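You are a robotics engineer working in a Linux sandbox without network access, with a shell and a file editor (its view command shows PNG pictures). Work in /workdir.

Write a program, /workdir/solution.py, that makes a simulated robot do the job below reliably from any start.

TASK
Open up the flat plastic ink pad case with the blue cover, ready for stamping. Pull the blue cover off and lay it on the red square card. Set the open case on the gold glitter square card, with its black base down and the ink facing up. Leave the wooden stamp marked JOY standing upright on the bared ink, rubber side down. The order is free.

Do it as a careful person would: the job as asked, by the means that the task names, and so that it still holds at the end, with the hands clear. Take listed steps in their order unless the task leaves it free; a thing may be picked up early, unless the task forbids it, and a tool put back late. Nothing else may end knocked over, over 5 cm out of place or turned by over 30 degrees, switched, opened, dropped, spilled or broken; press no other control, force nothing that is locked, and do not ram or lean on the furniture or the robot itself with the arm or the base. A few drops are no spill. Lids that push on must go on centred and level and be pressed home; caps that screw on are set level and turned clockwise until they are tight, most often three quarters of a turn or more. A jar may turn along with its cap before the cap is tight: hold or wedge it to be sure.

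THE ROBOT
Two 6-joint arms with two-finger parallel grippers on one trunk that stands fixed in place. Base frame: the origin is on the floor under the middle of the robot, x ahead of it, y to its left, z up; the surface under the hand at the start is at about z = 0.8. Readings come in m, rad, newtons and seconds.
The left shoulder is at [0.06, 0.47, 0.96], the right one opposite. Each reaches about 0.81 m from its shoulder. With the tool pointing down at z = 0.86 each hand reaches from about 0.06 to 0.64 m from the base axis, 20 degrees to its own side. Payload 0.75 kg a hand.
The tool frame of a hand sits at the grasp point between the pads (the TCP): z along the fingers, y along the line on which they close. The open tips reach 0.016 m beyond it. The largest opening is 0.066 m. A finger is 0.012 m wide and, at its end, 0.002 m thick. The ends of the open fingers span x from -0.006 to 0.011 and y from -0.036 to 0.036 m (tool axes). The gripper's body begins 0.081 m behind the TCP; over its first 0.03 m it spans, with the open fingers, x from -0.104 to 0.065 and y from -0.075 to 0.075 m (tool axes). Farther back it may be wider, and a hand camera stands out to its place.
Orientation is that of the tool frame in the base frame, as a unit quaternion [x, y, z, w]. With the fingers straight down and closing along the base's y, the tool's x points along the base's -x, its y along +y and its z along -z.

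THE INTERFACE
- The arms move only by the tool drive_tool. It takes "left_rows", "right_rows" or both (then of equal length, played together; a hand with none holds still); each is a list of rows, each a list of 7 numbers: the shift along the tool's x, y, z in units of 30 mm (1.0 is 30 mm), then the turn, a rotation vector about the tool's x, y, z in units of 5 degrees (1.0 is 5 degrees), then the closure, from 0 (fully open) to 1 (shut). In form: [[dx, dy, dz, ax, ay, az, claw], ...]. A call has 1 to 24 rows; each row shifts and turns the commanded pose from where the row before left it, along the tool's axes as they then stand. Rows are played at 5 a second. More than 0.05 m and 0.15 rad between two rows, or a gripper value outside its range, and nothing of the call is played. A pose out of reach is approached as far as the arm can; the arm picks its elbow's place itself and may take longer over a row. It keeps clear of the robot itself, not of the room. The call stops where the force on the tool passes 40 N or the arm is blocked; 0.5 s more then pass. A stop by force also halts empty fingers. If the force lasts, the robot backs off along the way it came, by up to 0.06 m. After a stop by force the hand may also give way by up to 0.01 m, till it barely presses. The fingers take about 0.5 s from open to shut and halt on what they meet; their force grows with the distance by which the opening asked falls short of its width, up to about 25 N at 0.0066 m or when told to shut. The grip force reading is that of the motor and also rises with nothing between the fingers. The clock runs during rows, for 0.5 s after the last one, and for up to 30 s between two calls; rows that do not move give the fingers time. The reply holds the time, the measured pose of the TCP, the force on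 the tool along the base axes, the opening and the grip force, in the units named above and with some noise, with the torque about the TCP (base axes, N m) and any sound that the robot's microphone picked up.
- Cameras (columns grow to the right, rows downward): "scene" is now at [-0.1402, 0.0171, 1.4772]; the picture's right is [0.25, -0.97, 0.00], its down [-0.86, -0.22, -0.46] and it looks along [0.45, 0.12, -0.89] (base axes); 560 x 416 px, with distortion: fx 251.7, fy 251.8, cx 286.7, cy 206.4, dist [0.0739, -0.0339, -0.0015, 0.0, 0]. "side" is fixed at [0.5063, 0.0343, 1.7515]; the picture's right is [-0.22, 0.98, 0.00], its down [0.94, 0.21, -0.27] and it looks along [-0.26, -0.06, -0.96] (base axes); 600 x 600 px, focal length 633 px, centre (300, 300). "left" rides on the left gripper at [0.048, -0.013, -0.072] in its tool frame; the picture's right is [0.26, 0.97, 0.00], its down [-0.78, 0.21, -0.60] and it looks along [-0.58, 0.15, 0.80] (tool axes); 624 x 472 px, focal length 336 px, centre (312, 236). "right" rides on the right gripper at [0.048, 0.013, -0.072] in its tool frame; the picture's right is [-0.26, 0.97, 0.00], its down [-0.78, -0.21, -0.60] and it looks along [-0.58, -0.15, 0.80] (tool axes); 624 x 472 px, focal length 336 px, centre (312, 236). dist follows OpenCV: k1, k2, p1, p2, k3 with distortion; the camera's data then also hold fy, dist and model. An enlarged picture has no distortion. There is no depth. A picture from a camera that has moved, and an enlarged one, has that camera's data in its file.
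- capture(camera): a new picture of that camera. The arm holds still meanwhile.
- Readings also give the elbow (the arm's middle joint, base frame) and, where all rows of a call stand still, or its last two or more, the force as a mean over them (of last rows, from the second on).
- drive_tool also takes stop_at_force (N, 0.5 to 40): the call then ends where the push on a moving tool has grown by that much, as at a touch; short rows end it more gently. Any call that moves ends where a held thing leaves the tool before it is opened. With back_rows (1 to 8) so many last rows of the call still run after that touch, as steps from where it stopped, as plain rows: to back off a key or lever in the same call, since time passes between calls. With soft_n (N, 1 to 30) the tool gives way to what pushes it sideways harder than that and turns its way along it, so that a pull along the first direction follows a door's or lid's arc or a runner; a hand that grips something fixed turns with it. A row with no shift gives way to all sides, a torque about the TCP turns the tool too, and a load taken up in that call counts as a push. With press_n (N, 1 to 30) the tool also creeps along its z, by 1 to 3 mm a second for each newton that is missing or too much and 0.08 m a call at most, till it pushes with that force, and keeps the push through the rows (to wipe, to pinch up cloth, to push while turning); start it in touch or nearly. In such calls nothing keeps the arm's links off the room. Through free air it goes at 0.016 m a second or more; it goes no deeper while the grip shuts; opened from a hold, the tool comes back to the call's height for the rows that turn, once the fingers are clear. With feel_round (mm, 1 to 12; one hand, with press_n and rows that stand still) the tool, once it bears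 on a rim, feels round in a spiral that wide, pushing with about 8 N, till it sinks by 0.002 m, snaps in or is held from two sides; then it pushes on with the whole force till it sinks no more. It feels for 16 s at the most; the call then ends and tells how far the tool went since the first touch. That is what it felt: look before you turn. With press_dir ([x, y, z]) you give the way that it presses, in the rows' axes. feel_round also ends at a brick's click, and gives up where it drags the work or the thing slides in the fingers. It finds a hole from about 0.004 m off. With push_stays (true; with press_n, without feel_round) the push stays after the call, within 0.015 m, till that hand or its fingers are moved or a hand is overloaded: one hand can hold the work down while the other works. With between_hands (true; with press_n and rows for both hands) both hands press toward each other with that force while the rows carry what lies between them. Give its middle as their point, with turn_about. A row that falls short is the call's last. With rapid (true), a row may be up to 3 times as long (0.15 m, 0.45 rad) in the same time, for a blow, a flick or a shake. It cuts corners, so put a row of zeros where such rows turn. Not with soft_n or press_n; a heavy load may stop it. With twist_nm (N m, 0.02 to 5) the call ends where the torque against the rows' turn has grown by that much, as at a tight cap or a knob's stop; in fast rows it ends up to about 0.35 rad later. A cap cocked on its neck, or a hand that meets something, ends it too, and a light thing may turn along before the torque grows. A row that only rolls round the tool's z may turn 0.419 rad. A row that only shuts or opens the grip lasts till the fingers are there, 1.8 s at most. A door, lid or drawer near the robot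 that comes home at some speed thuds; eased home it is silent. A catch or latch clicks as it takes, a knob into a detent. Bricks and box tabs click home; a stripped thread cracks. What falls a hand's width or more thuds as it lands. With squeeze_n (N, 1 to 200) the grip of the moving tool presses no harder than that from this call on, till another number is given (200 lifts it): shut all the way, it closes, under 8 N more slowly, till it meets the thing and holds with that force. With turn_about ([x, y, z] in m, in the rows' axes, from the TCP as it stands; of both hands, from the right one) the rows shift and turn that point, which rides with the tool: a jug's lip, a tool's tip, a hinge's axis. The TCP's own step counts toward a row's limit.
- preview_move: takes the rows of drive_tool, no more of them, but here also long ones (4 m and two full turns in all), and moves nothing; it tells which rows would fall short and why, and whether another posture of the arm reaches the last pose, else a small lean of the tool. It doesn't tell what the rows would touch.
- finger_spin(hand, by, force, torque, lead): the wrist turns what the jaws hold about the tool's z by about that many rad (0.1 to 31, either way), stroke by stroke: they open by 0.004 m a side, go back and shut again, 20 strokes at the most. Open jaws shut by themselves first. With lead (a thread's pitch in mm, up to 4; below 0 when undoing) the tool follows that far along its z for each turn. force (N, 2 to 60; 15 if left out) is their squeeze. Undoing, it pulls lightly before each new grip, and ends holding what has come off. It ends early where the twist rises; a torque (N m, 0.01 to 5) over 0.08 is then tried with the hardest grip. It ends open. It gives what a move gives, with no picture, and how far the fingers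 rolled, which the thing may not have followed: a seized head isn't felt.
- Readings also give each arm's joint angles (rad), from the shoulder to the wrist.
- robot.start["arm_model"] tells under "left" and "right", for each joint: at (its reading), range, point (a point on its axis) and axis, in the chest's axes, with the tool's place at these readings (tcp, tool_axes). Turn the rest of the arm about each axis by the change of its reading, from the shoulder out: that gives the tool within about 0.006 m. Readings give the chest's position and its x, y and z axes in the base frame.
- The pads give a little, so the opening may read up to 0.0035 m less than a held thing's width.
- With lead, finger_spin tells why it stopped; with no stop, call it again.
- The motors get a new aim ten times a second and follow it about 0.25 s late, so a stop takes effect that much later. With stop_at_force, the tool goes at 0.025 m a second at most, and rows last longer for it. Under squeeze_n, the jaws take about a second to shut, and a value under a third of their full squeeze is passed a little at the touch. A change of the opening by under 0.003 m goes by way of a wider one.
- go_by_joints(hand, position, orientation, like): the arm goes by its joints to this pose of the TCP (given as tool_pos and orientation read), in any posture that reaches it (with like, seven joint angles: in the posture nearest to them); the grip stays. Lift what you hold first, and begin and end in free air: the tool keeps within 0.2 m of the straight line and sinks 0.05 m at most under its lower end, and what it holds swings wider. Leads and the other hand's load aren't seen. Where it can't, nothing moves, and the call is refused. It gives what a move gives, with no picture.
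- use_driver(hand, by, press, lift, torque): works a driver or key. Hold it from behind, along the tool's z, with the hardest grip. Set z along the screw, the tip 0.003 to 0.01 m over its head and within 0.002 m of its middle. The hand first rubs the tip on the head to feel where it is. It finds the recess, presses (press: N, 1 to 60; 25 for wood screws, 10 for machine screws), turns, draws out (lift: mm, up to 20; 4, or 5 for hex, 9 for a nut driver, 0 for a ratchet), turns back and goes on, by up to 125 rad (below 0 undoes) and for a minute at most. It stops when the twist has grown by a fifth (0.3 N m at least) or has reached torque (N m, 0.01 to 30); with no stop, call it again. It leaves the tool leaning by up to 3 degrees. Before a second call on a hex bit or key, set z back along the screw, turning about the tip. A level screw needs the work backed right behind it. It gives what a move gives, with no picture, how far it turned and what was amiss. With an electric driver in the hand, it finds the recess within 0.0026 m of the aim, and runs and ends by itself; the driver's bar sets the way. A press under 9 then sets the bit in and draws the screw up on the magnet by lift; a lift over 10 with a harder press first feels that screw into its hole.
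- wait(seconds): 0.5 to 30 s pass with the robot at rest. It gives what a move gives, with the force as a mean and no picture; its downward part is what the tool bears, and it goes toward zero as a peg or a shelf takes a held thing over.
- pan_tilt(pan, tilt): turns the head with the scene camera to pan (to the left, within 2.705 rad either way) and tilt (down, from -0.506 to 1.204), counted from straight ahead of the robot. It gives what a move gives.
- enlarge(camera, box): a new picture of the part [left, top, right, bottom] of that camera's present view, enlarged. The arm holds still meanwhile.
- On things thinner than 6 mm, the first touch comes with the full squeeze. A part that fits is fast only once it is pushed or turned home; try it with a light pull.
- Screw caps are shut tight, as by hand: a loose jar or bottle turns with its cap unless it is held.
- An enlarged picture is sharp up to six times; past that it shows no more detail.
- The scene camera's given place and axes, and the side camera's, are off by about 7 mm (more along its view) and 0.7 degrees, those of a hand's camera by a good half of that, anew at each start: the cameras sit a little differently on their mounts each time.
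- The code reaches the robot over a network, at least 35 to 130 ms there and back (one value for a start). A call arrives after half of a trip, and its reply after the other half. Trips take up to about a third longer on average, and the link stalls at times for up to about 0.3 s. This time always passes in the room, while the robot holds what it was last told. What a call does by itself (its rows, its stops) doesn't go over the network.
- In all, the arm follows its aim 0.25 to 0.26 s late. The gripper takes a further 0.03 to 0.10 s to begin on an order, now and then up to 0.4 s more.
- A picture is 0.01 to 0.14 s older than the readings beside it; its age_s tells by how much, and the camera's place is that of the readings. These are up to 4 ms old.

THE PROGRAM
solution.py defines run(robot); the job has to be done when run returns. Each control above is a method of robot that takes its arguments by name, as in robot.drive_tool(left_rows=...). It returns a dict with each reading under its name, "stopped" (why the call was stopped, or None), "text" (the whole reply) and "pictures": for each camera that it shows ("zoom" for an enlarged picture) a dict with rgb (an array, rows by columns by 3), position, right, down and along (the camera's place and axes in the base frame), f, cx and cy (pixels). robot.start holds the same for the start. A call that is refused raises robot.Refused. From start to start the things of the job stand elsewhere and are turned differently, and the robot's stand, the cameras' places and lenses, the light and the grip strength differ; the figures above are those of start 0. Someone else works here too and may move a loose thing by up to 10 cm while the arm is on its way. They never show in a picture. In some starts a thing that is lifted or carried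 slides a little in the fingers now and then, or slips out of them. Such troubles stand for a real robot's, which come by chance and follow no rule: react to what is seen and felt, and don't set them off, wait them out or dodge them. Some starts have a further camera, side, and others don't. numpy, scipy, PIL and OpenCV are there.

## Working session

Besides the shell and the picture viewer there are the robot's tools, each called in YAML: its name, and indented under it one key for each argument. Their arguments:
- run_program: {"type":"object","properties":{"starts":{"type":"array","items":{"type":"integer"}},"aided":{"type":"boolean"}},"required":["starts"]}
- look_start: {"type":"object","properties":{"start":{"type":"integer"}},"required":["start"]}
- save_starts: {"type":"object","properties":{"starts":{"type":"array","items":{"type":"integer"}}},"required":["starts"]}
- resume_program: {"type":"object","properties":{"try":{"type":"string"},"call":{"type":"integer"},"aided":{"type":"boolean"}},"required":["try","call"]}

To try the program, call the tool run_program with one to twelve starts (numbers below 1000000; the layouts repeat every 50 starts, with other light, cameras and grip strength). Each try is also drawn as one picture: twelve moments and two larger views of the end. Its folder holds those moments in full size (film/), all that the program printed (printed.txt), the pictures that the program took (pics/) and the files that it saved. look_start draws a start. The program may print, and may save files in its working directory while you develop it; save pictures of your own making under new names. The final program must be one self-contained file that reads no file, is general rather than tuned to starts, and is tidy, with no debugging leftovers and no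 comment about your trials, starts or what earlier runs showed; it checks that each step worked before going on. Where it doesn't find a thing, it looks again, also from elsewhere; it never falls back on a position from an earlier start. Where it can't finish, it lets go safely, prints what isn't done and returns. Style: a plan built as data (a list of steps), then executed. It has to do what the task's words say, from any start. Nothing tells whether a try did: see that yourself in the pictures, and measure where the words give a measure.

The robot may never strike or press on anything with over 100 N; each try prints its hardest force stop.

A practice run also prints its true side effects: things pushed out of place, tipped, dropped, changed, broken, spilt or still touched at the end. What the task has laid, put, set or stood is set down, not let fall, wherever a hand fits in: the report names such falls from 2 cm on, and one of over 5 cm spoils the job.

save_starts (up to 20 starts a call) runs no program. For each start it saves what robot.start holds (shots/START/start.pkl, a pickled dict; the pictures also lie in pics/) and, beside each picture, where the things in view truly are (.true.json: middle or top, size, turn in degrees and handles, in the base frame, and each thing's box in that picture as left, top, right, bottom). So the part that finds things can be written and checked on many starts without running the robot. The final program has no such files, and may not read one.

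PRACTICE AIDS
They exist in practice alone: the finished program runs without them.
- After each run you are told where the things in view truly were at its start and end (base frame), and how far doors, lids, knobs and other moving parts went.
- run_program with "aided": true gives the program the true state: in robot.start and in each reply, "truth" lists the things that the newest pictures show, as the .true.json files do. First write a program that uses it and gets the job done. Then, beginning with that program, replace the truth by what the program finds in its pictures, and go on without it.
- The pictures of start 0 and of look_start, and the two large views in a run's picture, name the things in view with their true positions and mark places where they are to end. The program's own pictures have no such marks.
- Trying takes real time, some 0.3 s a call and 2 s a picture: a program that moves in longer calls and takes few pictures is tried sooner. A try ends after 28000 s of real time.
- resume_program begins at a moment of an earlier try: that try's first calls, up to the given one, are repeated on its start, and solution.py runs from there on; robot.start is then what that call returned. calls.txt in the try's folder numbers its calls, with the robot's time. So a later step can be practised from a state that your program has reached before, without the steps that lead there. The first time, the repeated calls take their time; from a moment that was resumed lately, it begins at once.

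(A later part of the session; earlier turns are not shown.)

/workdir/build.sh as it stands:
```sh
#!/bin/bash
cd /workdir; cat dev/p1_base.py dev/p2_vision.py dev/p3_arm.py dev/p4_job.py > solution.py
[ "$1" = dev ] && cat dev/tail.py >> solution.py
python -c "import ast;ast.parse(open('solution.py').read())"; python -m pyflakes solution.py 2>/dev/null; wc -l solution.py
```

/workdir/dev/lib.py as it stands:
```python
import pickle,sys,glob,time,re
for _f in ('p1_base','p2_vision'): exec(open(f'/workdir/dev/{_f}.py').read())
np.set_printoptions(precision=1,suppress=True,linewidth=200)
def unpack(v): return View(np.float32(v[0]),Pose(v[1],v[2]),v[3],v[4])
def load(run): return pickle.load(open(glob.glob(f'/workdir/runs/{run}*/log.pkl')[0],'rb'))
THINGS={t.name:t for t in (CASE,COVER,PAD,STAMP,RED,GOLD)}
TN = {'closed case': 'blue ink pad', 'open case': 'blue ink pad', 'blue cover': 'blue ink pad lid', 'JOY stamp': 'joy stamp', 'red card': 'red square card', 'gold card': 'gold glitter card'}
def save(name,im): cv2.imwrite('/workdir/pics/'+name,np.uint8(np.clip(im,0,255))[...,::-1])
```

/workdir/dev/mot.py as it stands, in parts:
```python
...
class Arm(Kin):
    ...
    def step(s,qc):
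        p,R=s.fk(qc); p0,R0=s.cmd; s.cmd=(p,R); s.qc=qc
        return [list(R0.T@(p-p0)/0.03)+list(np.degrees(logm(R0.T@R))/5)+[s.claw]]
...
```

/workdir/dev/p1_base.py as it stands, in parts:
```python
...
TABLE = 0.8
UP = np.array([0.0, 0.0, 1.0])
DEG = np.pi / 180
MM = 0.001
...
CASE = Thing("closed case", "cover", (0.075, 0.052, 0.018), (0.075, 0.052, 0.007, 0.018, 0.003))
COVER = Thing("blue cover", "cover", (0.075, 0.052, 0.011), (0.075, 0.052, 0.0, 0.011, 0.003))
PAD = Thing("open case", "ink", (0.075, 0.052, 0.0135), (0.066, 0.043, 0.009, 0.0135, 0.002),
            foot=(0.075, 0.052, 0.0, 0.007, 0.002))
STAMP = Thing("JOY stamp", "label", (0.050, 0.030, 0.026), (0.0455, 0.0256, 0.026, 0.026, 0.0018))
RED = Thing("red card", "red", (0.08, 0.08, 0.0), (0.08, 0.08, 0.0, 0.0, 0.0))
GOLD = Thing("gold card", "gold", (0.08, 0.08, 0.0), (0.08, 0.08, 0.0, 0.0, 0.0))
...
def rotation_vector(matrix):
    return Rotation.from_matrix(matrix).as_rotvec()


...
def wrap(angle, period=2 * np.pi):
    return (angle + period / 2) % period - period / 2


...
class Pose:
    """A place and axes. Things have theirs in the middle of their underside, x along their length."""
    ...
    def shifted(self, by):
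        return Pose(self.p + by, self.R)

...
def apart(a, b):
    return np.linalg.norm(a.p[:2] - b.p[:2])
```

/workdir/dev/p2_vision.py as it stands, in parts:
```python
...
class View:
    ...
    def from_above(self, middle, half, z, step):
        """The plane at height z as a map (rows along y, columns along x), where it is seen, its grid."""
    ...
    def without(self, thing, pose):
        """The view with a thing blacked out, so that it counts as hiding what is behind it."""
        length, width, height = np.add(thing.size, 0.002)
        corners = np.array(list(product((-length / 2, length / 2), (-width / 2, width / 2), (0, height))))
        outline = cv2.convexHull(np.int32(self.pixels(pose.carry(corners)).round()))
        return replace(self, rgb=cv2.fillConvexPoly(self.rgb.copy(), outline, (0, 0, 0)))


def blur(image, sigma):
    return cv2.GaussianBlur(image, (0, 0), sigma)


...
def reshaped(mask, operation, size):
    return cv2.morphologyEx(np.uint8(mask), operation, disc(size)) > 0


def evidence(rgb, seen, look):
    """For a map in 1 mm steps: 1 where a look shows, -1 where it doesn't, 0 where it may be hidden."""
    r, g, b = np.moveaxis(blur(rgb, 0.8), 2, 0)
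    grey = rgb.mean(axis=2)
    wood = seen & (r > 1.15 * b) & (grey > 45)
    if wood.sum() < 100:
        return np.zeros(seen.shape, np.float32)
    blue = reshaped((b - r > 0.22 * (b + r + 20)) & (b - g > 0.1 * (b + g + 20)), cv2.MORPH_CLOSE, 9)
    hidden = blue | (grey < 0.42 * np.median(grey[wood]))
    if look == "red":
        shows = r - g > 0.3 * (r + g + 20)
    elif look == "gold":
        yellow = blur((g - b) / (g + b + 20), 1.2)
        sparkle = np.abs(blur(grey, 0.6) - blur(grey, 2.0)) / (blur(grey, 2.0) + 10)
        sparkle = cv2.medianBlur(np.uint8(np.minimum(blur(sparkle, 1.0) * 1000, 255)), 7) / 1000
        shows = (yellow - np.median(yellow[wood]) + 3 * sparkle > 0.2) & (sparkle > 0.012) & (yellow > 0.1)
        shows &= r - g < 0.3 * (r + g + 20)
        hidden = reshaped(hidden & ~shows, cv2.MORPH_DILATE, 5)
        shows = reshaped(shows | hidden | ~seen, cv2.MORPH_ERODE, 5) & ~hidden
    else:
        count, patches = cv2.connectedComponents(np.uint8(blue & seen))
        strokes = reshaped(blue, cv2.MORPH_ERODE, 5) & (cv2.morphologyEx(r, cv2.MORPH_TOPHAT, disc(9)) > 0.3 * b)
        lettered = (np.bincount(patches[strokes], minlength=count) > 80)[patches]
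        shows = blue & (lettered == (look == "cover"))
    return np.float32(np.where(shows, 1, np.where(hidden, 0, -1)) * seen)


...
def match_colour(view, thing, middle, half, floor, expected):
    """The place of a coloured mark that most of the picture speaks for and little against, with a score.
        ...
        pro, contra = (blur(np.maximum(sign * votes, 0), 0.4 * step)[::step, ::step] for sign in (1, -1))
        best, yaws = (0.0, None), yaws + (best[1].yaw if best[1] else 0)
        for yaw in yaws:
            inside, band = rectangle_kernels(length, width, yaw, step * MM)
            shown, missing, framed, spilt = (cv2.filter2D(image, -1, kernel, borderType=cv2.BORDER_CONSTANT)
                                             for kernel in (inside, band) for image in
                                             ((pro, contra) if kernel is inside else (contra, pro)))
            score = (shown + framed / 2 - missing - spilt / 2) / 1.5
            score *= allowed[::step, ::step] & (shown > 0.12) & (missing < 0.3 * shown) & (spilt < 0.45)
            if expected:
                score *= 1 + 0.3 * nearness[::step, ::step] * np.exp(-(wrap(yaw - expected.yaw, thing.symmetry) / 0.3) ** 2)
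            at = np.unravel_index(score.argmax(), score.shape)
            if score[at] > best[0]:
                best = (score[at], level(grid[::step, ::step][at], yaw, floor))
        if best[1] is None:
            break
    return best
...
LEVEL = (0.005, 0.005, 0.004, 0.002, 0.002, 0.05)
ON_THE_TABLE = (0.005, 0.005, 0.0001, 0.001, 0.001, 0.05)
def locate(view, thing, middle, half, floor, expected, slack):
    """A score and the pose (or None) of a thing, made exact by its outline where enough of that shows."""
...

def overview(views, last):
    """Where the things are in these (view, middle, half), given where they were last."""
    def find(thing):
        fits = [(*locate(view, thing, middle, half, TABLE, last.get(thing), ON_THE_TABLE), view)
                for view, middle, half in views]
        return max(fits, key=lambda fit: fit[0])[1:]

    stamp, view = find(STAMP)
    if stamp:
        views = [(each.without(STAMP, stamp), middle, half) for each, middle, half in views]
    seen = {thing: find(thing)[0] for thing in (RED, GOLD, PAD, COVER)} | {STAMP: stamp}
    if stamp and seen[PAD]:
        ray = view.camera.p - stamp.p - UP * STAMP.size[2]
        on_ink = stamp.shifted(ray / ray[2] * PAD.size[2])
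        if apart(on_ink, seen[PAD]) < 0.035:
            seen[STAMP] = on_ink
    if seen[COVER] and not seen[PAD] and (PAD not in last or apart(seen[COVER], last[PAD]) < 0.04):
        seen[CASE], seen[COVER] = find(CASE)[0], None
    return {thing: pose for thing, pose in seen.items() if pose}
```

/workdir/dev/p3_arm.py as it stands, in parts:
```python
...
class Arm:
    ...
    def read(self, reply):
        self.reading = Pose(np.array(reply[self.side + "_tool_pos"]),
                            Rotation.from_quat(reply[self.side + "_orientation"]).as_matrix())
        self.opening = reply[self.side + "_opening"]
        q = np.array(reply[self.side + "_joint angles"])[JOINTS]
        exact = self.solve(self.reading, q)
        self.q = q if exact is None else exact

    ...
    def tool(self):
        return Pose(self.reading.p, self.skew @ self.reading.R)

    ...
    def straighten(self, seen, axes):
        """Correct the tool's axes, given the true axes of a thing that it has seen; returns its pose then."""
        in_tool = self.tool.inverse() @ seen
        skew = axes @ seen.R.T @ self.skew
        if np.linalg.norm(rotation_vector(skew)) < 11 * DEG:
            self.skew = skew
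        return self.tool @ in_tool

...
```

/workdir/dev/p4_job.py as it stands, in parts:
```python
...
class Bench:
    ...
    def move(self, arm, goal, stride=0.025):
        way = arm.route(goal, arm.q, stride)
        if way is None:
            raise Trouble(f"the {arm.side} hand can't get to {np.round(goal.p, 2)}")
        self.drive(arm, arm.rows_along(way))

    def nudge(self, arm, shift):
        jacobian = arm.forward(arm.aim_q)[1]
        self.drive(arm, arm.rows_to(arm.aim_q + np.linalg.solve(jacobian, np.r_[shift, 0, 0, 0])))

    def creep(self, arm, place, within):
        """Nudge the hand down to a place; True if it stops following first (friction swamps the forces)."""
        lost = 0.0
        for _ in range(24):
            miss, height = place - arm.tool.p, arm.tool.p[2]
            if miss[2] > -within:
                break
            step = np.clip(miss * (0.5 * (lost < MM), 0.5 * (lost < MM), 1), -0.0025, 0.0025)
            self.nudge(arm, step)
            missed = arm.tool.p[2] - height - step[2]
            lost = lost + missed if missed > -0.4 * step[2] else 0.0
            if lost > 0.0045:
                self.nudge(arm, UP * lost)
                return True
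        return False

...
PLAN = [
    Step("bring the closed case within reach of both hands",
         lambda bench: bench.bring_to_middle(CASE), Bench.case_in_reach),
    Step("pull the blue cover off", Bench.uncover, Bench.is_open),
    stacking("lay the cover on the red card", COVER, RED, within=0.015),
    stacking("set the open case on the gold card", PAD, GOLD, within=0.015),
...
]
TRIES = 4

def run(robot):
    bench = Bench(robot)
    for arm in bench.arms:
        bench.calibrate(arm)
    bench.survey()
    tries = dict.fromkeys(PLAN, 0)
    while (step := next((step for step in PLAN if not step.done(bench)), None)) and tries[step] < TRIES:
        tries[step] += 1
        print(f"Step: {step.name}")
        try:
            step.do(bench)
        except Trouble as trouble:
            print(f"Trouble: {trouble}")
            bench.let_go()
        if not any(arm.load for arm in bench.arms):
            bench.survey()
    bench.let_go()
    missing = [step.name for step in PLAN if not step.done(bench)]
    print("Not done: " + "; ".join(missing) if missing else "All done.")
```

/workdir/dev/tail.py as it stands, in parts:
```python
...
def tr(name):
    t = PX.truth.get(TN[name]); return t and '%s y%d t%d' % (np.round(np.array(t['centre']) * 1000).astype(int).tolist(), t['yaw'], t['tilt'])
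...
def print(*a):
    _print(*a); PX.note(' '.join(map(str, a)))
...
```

```bash
cd /workdir; cat > dev/ed.py <<'E'
class Ed:
    def __init__(s,p): s.p='/workdir/dev/'+p; s.s=open(s.p).read()
    def swap(s,a,b,new):
        i=s.s.index(a); j=s.s.index(b,i); s.s=s.s[:i]+new+s.s[j:]; return s
    def rep(s,a,b):
        assert s.s.count(a)==1,(a,s.s.count(a)); s.s=s.s.replace(a,b); return s
    def save(s): open(s.p,'w').write(s.s)
E
python - <<'E'
import sys; sys.path.insert(0,'dev')
from ed import Ed
e=Ed('p2_vision.py')
e.rep("cv2.MORPH_CLOSE, 9)","cv2.MORPH_CLOSE, 13)")
e.rep('''        hidden = reshaped(hidden & ~shows, cv2.MORPH_DILATE, 5)
''','''        glare = blur(grey, 1.5) > min(1.45 * np.median(grey[wood]), 235)
        hidden = reshaped((hidden | glare) & ~shows, cv2.MORPH_DILATE, 5)
''')
e.swap('def overview(','    if stamp and seen[PAD]','''def overview(views, last):
    """Where the things are in these (view, middle, half), given where they were last."""
    def find(thing, among):
        fits = [(*locate(view, thing, middle, half, TABLE, last.get(thing), ON_THE_TABLE), view.camera.p)
                for view, middle, half in among]
        return max(fits, key=lambda fit: fit[0])[1:]

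    seen, eyes, rest = {}, {}, views
    for thing in (STAMP, PAD, COVER, RED, GOLD):
        seen[thing], eyes[thing] = find(thing, rest)
        if seen[thing] and thing in (STAMP, COVER):
            rest = [(view.without(thing, seen[thing]), middle, half) for view, middle, half in rest]
''')
e.swap('    if stamp and seen[PAD]','    return {thing: pose for thing','''    if seen[STAMP] and seen[PAD]:
        ray = eyes[STAMP] - seen[STAMP].p - UP * STAMP.size[2]
        on_ink = seen[STAMP].shifted(ray / ray[2] * PAD.size[2])
        if apart(on_ink, seen[PAD]) < 0.035:
            seen[STAMP] = on_ink
    if seen[COVER] and not seen[PAD] and (PAD not in last or apart(seen[COVER], last[PAD]) < 0.04):
        seen[CASE], seen[COVER] = find(CASE, views)[0], None
''')
e.save()
e=Ed('p4_job.py')
e.rep('''            self.nudge(arm, step)
            missed''','''            if arm.aim.p[2] > height - 0.003:         # the joints' slack is yet to be taken up
                self.move(arm, arm.tool.shifted(step))
            else:
                self.nudge(arm, step)
            missed''')
e.save()
E
cat > dev/redo.py <<'E'
import sys; sys.path.insert(0,'/workdir/dev')
from lib import *
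from multiprocessing import Pool
cv2.setNumThreads(1)
def fmt(p): return p and '%s y%.0f' % (p.p[:2] * 1000, p.yaw / DEG)
def one(run):
  L=load(run); last={}; out=[run]
  for e in L:
    if e[0]=='hand' and e[5][0] and e[5][2] and 'hand' in MODE:
        v=unpack(e[2]); t=THINGS[e[3]]; g=Pose(*e[4]); ld=e[5][2]
        v=v.without(THINGS[ld[0]],Pose(ld[1],ld[2]))
        sc,p=locate(v,t,g.p,0.12,g.p[2],g,LEVEL); tr=e[7].get(TN[t.name])
        out.append('%d %s %.2f %s was %s true %s'%(e[1],t.name,sc,fmt(p),e[6] and fmt(Pose(*e[6])),tr and np.array(tr['centre'][:2])*1000))
    if e[0]=='head' and 'head' in MODE:
        s=overview([(unpack(v),m,h) for v,m,h in e[2][:3]],last); last|=s
        T=e[4]; d={t:(p.p[:2]-T[TN[t.name]]['centre'][:2])*1000 for t,p in s.items()}; m=np.median(list(d.values()),axis=0)
        out.append('%d '%e[1]+' '.join('%s %.0f/%.0f'%(t.name[:4],np.linalg.norm(d[t]-m),wrap(s[t].yaw-T[TN[t.name]]['yaw']*DEG,t.symmetry)/DEG) for t in s)+('' if len(s)==5 or len(s)==4 and CASE in s else ' MISSING'))
  return '\n'.join(out)
MODE=sys.argv[1]
with Pool(8) as P: print('\n'.join(P.map(one,sys.argv[2:])))
E
nproc; time python dev/redo.py hand,head 016_start0 016_start7 016_start5 016_start3
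```

```text
2
016_start0
11 JOY  8/1 red  7/0 gold 4/0 clos 4/0
40 JOY  7/1 red  8/0 gold 3/0 clos 3/0
79 red card 0.98 [360.  308.2] y65 was [360.  308.2] y-115 true [366. 307.]
97 JOY  6/1 open 2/0 blue 13/0 gold 1/0 MISSING
109 JOY  6/1 open 2/0 blue 13/-0 gold 1/0 MISSING
121 JOY  6/1 open 2/0 blue 13/-0 gold 1/0 MISSING
126 JOY  6/1 open 1/0 blue 13/-0 gold 1/0 MISSING
138 JOY  6/1 open 1/0 blue 13/-0 gold 1/0 MISSING
150 JOY  6/1 open 1/0 blue 13/-0 gold 1/0 MISSING
155 JOY  6/1 open 1/0 blue 13/-0 gold 1/0 MISSING
167 JOY  6/1 open 1/0 blue 13/-0 gold 1/0 MISSING
179 JOY  6/1 open 1/0 blue 13/-0 gold 1/0 MISSING
184 JOY  6/1 open 1/-0 blue 13/-0 gold 1/0 MISSING
196 JOY  6/1 open 1/-0 blue 13/-0 gold 1/0 MISSING
208 JOY  6/1 open 1/-0 blue 13/-0 gold 1/0 MISSING
016_start7
11 JOY  1/-1 red  2/-0 gold 1/0 clos 1/-0
40 JOY  2/-1 red  1/-0 gold 0/0 clos 0/-1
78 red card 0.88 [355.9 229.5] y52 was [355.9 229.5] y-128 true [359. 229.]
80 red card 0.87 [356.  229.6] y52 was [356.  229.6] y-128 true [359. 229.]
98 JOY  2/-1 open 2/-1 blue 3/-0 red  1/-1 gold 0/0
119 JOY  2/-1 open 2/0 blue 3/-0 red  1/-1 gold 0/0
139 JOY  2/-1 open 2/-1 blue 3/-0 red  1/-1 gold 0/0
154 gold card 0.48 [361.5 -17. ] y61 was [371.5 -23. ] y-120 true [363. -14.]
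156 gold card 0.40 [360.5 -16. ] y60 was [366.5 -35. ] y-85 true [363. -14.]
158 gold card 0.47 [356.5 -28. ] y7 was [356.5 -36. ] y-81 true [363. -14.]
160 gold card 0.41 [351.5 -29. ] y9 was [352.5 -38. ] y-78 true [363. -14.]
176 JOY  2/-1 open 1/0 blue 3/-0 red  1/-1 gold 0/0
190 gold card 0.58 [363.  -16.6] y60 was [363.  -16.6] y150 true [361. -14.]
205 JOY  2/-1 open 0/-0 blue 3/-0 red  1/-1 gold 0/0
216 JOY  2/-0 open 0/-0 blue 3/-0 red  1/-1 gold 0/0
231 open case 0.97 [353.9 -20.4] y148 was [353.9 -20.4] y-32 true [364. -16.]
233 open case 0.97 [356.7 -23. ] y147 was [356.7 -23. ] y-33 true [364. -16.]
247 JOY  1/-1 open 1/-0 blue 3/-0 red  1/-1 gold 0/0
016_start5
11 JOY  4/-2 red  4/0 gold 2/1 clos 2/-0
41 JOY  4/-2 red  4/0 gold 1/1 clos 4/0
80 red card 0.75 [385.  217.3] y32 was [385.  217.3] y-58 true [392. 228.]
82 red card 0.84 [383.6 218.2] y32 was [383.6 218.2] y-58 true [392. 228.]
98 JOY  5/-2 open 0/1 blue 4/1 red  3/0 gold 2/1
114 gold card 0.64 [387.9 -63.1] y80 was [387.9 -63.1] y80 true [391. -61.]
131 JOY  3/-2 open 0/-0 blue 5/0 red  5/0 gold 0/1
145 open case 0.66 [389.9 -57.1] y78 was [389.9 -57.1] y78 true [391. -63.]
147 open case 0.82 [391.4 -56.8] y79 was [391.4 -56.8] y79 true [391. -63.]
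161 JOY  1/-1 open 0/0 blue 6/1 red  5/0 gold 1/1
016_start3
11 JOY  1/1 red  3/-0 gold 1/0 clos 2/-0
40 JOY  1/1 red  3/-0 gold 1/0 clos 0/0
80 red card 0.70 [315.9 135.2] y60 was [315.9 135.2] y-120 true [316. 133.]
101 JOY  3/1 open 0/0 blue 2/-0 red  1/0 gold 2/0
113 JOY  3/1 open 0/0 blue 2/-0 red  1/0 gold 2/0
125 JOY  3/1 open 0/0 blue 2/-0 red  1/0 gold 2/0
139 gold card 0.72 [323.9 -84.6] y88 was [323.9 -84.6] y88 true [335. -88.]
155 JOY  3/1 open 0/0 blue 2/-0 red  1/0 gold 1/0
167 JOY  3/1 open 0/0 blue 2/-0 red  1/0 gold 1/0
179 JOY  3/1 open 0/0 blue 2/-0 red  1/0 gold 1/0
191 open case 0.77 [325.2 -83. ] y89 was [325.2 -83. ] y89 true [331. -90.]
204 JOY  3/1 open 0/0 blue 2/-1 red  1/0 gold 1/0
216 JOY  3/1 open 0/0 blue 2/-1 red  1/0 gold 1/0
228 JOY  3/1 open 0/0 blue 2/-1 red  1/0 gold 1/0
real	3m40.189s
user	6m44.816s
sys	0m2.721s
```

```bash
cd /workdir; cat > dev/dbg.py <<'E'
import sys; sys.path.insert(0,'/workdir/dev')
from lib import *
ims=[]
def tile(v,c,look,z=TABLE):
    rgb,seen,grid=v.from_above(c[:2],(0.18,0.18),z,MM); ev=evidence(rgb,seen,look)
    ims.append(cv2.resize(np.vstack([rgb[110:250,110:250],np.dstack([ev[110:250,110:250]*127+128]*3)]),None,fx=3,fy=3,interpolation=cv2.INTER_NEAREST))
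L=load('016_start0'); e=[e for e in L if e[0]=='head' and e[1]==97][0]
p=Pose(*e[3]['blue cover']); v=unpack(e[2][2][0]).without(COVER,p)
rgb,seen,grid=v.from_above((0.39,0.33),(0.24,0.24),TABLE,MM); ev=evidence(rgb,seen,'red')
ims.append(cv2.resize(np.vstack([rgb,np.dstack([ev*127+128]*3)]),(420,840)))
print(match_colour(v,RED,np.array((0.39,0.33)),np.array((.18,.18)),TABLE,None))
tile(v,p.p,'red')
L=load('016_start7')
for n in (156,160):
    e=[e for e in L if e[0]=='hand' and e[1]==n][0]; ld=e[5][2]
    tile(unpack(e[2]).without(THINGS[ld[0]],Pose(ld[1],ld[2])),e[4][0],'gold',e[4][0][2])
save('m.png',np.hstack(ims))
E
python dev/dbg.py
```

```text
(0.0, None)
```

View /workdir/pics/m.png

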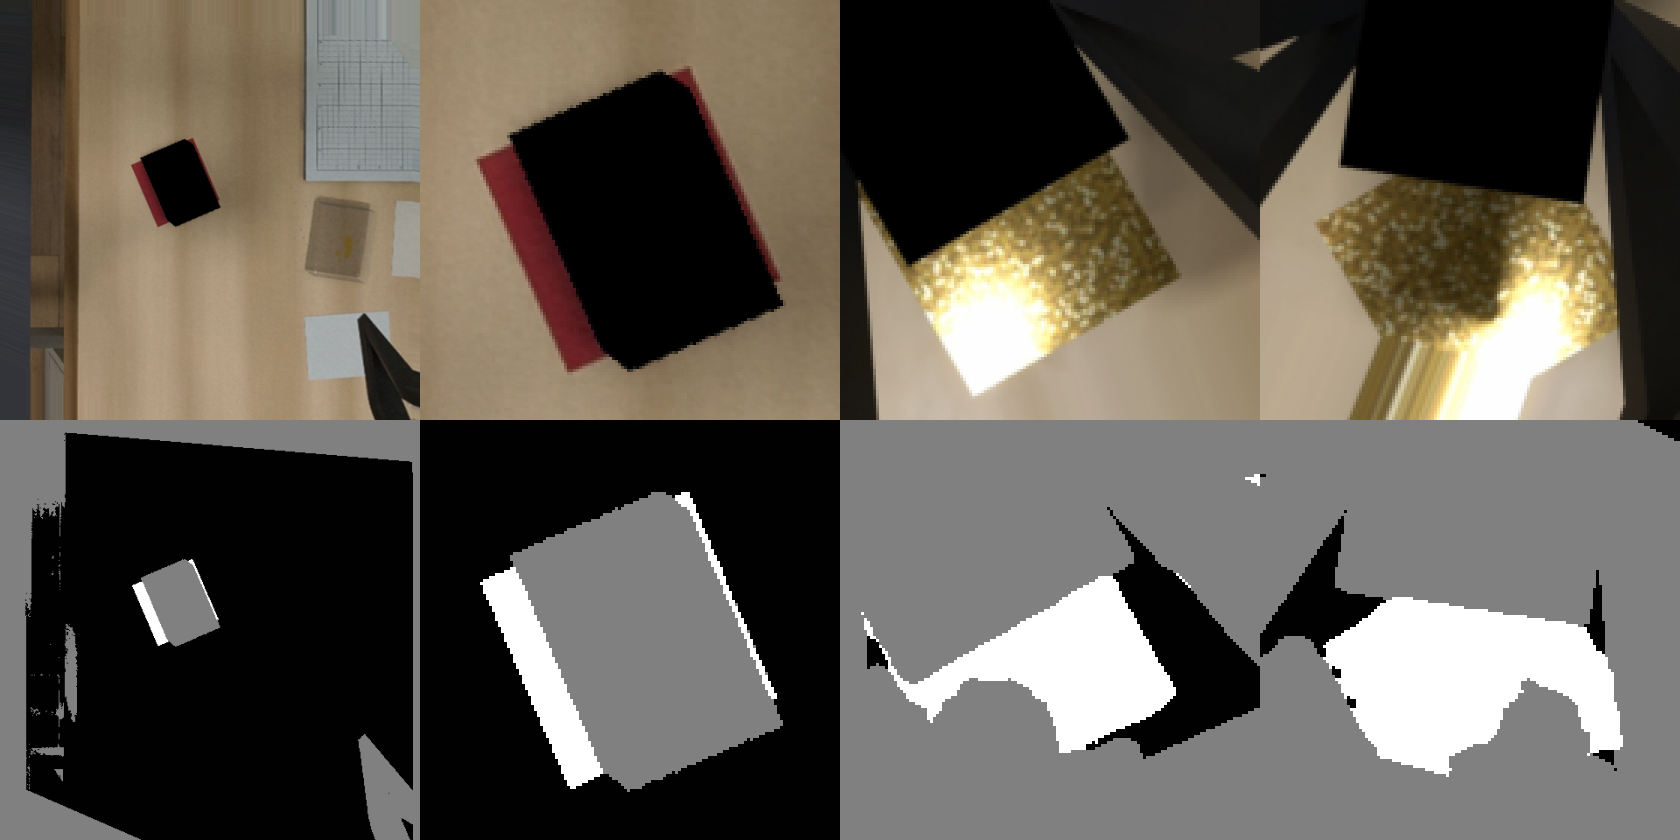

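```bash
cd /workdir; python - <<'E'
import sys; sys.path.insert(0,'dev')
from ed import Ed
e=Ed('p2_vision.py')
e.rep("glare = blur(grey, 1.5) > min(1.45 * np.median(grey[wood]), 235)","glare = reshaped(np.minimum(r, g) > 240, cv2.MORPH_CLOSE, 9)")
e.rep("(missing < 0.3 * shown)","(missing < 0.25 * shown + 0.04)")
e.save()
E
cat >> dev/dbg.py <<'E'
for n in (154,156,158,160):
    e=[e for e in L if e[0]=='hand' and e[1]==n][0]; ld=e[5][2]; g=Pose(*e[4])
    sc,p=locate(unpack(e[2]).without(THINGS[ld[0]],Pose(ld[1],ld[2])),GOLD,g.p,0.12,g.p[2],g,LEVEL); print(sc,p.p*1000,p.yaw/DEG)
E
python dev/dbg.py
```

```text
(np.float32(0.35403487), Pose(p=array([0.4, 0.3, 0.8]), R=array([[ 0.3, -0.9,  0. ],
       [ 0.9,  0.3,  0. ],
       [ 0. ,  0. ,  1. ]])))
0.5538546 [360.5 -17.  796.8] 62.0
0.5119446 [360.5 -16.  796.8] 60.99999999999999
0.5068477 [358.5 -29.  796.8] 3.0
0.4583368 [360.5 -17.  796.8] 60.99999999999999
```

View /workdir/pics/m.png

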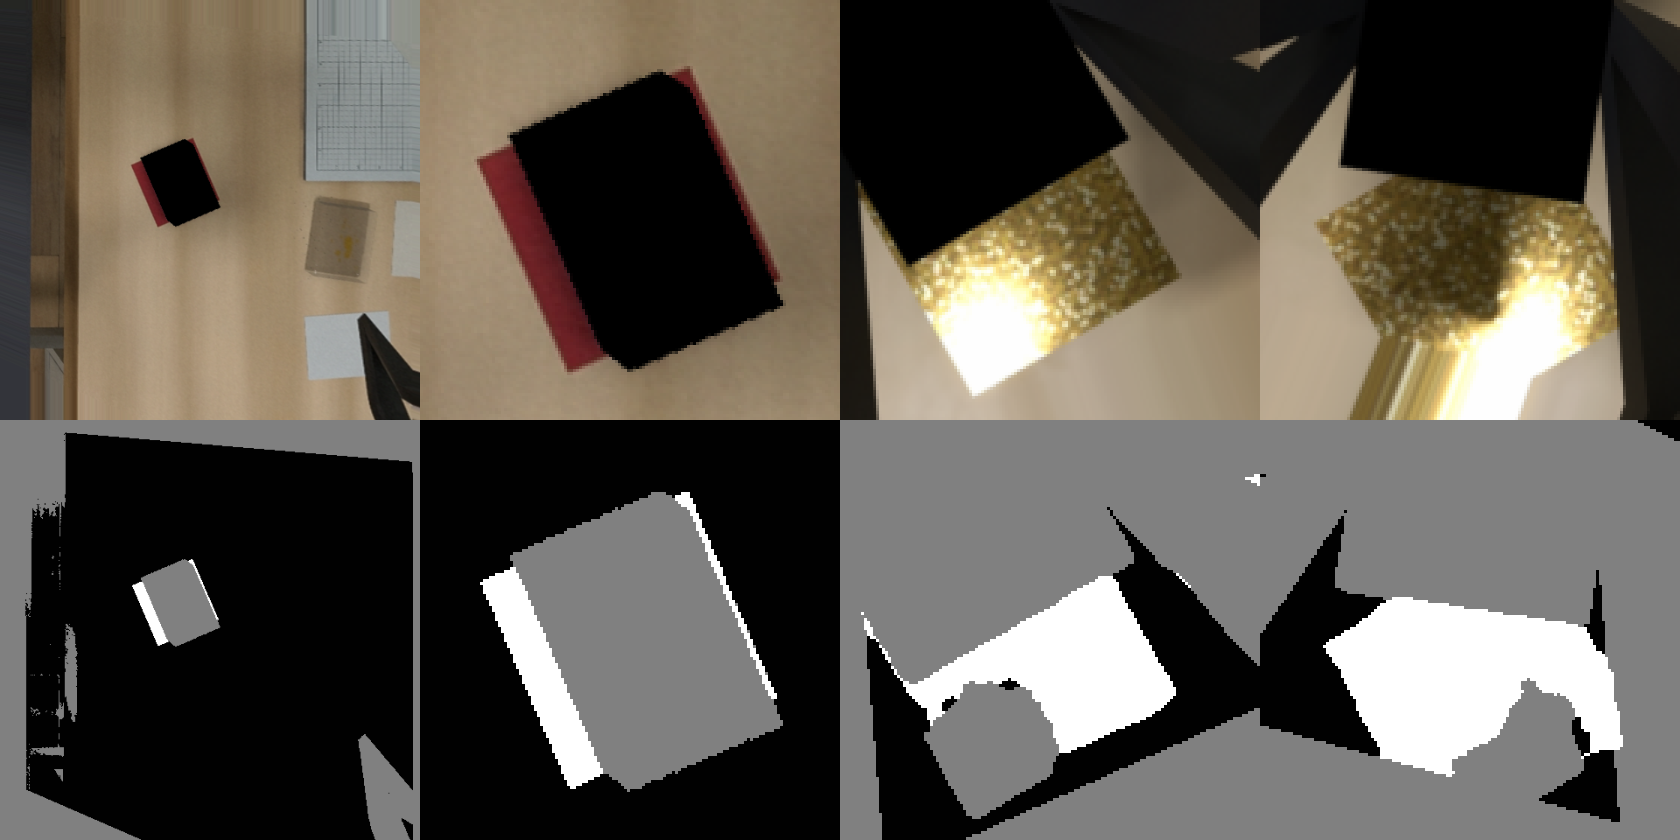

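```bash
cd /workdir; python - <<'E'
import sys; sys.path.insert(0,'dev')
from ed import Ed
e=Ed('p3_arm.py')
e.rep("        if np.linalg.norm(rotation_vector(skew)) < 11 * DEG:\n","        if skew[2, 2] > np.cos(7 * DEG) and np.linalg.norm(rotation_vector(skew)) < 11 * DEG:\n")
e.save()
e=Ed('p4_job.py')
e.rep("TRIES = 4","TRIES = 7")
e.rep("    while (step := next((step for step in PLAN if not step.done(bench)), None)) and tries[step] < TRIES:\n",
      "    while step := next((step for step in PLAN if tries[step] < TRIES and not step.done(bench)), None):\n")
e.save()
E
./build.sh dev
```

```text
1046 solution.py
```

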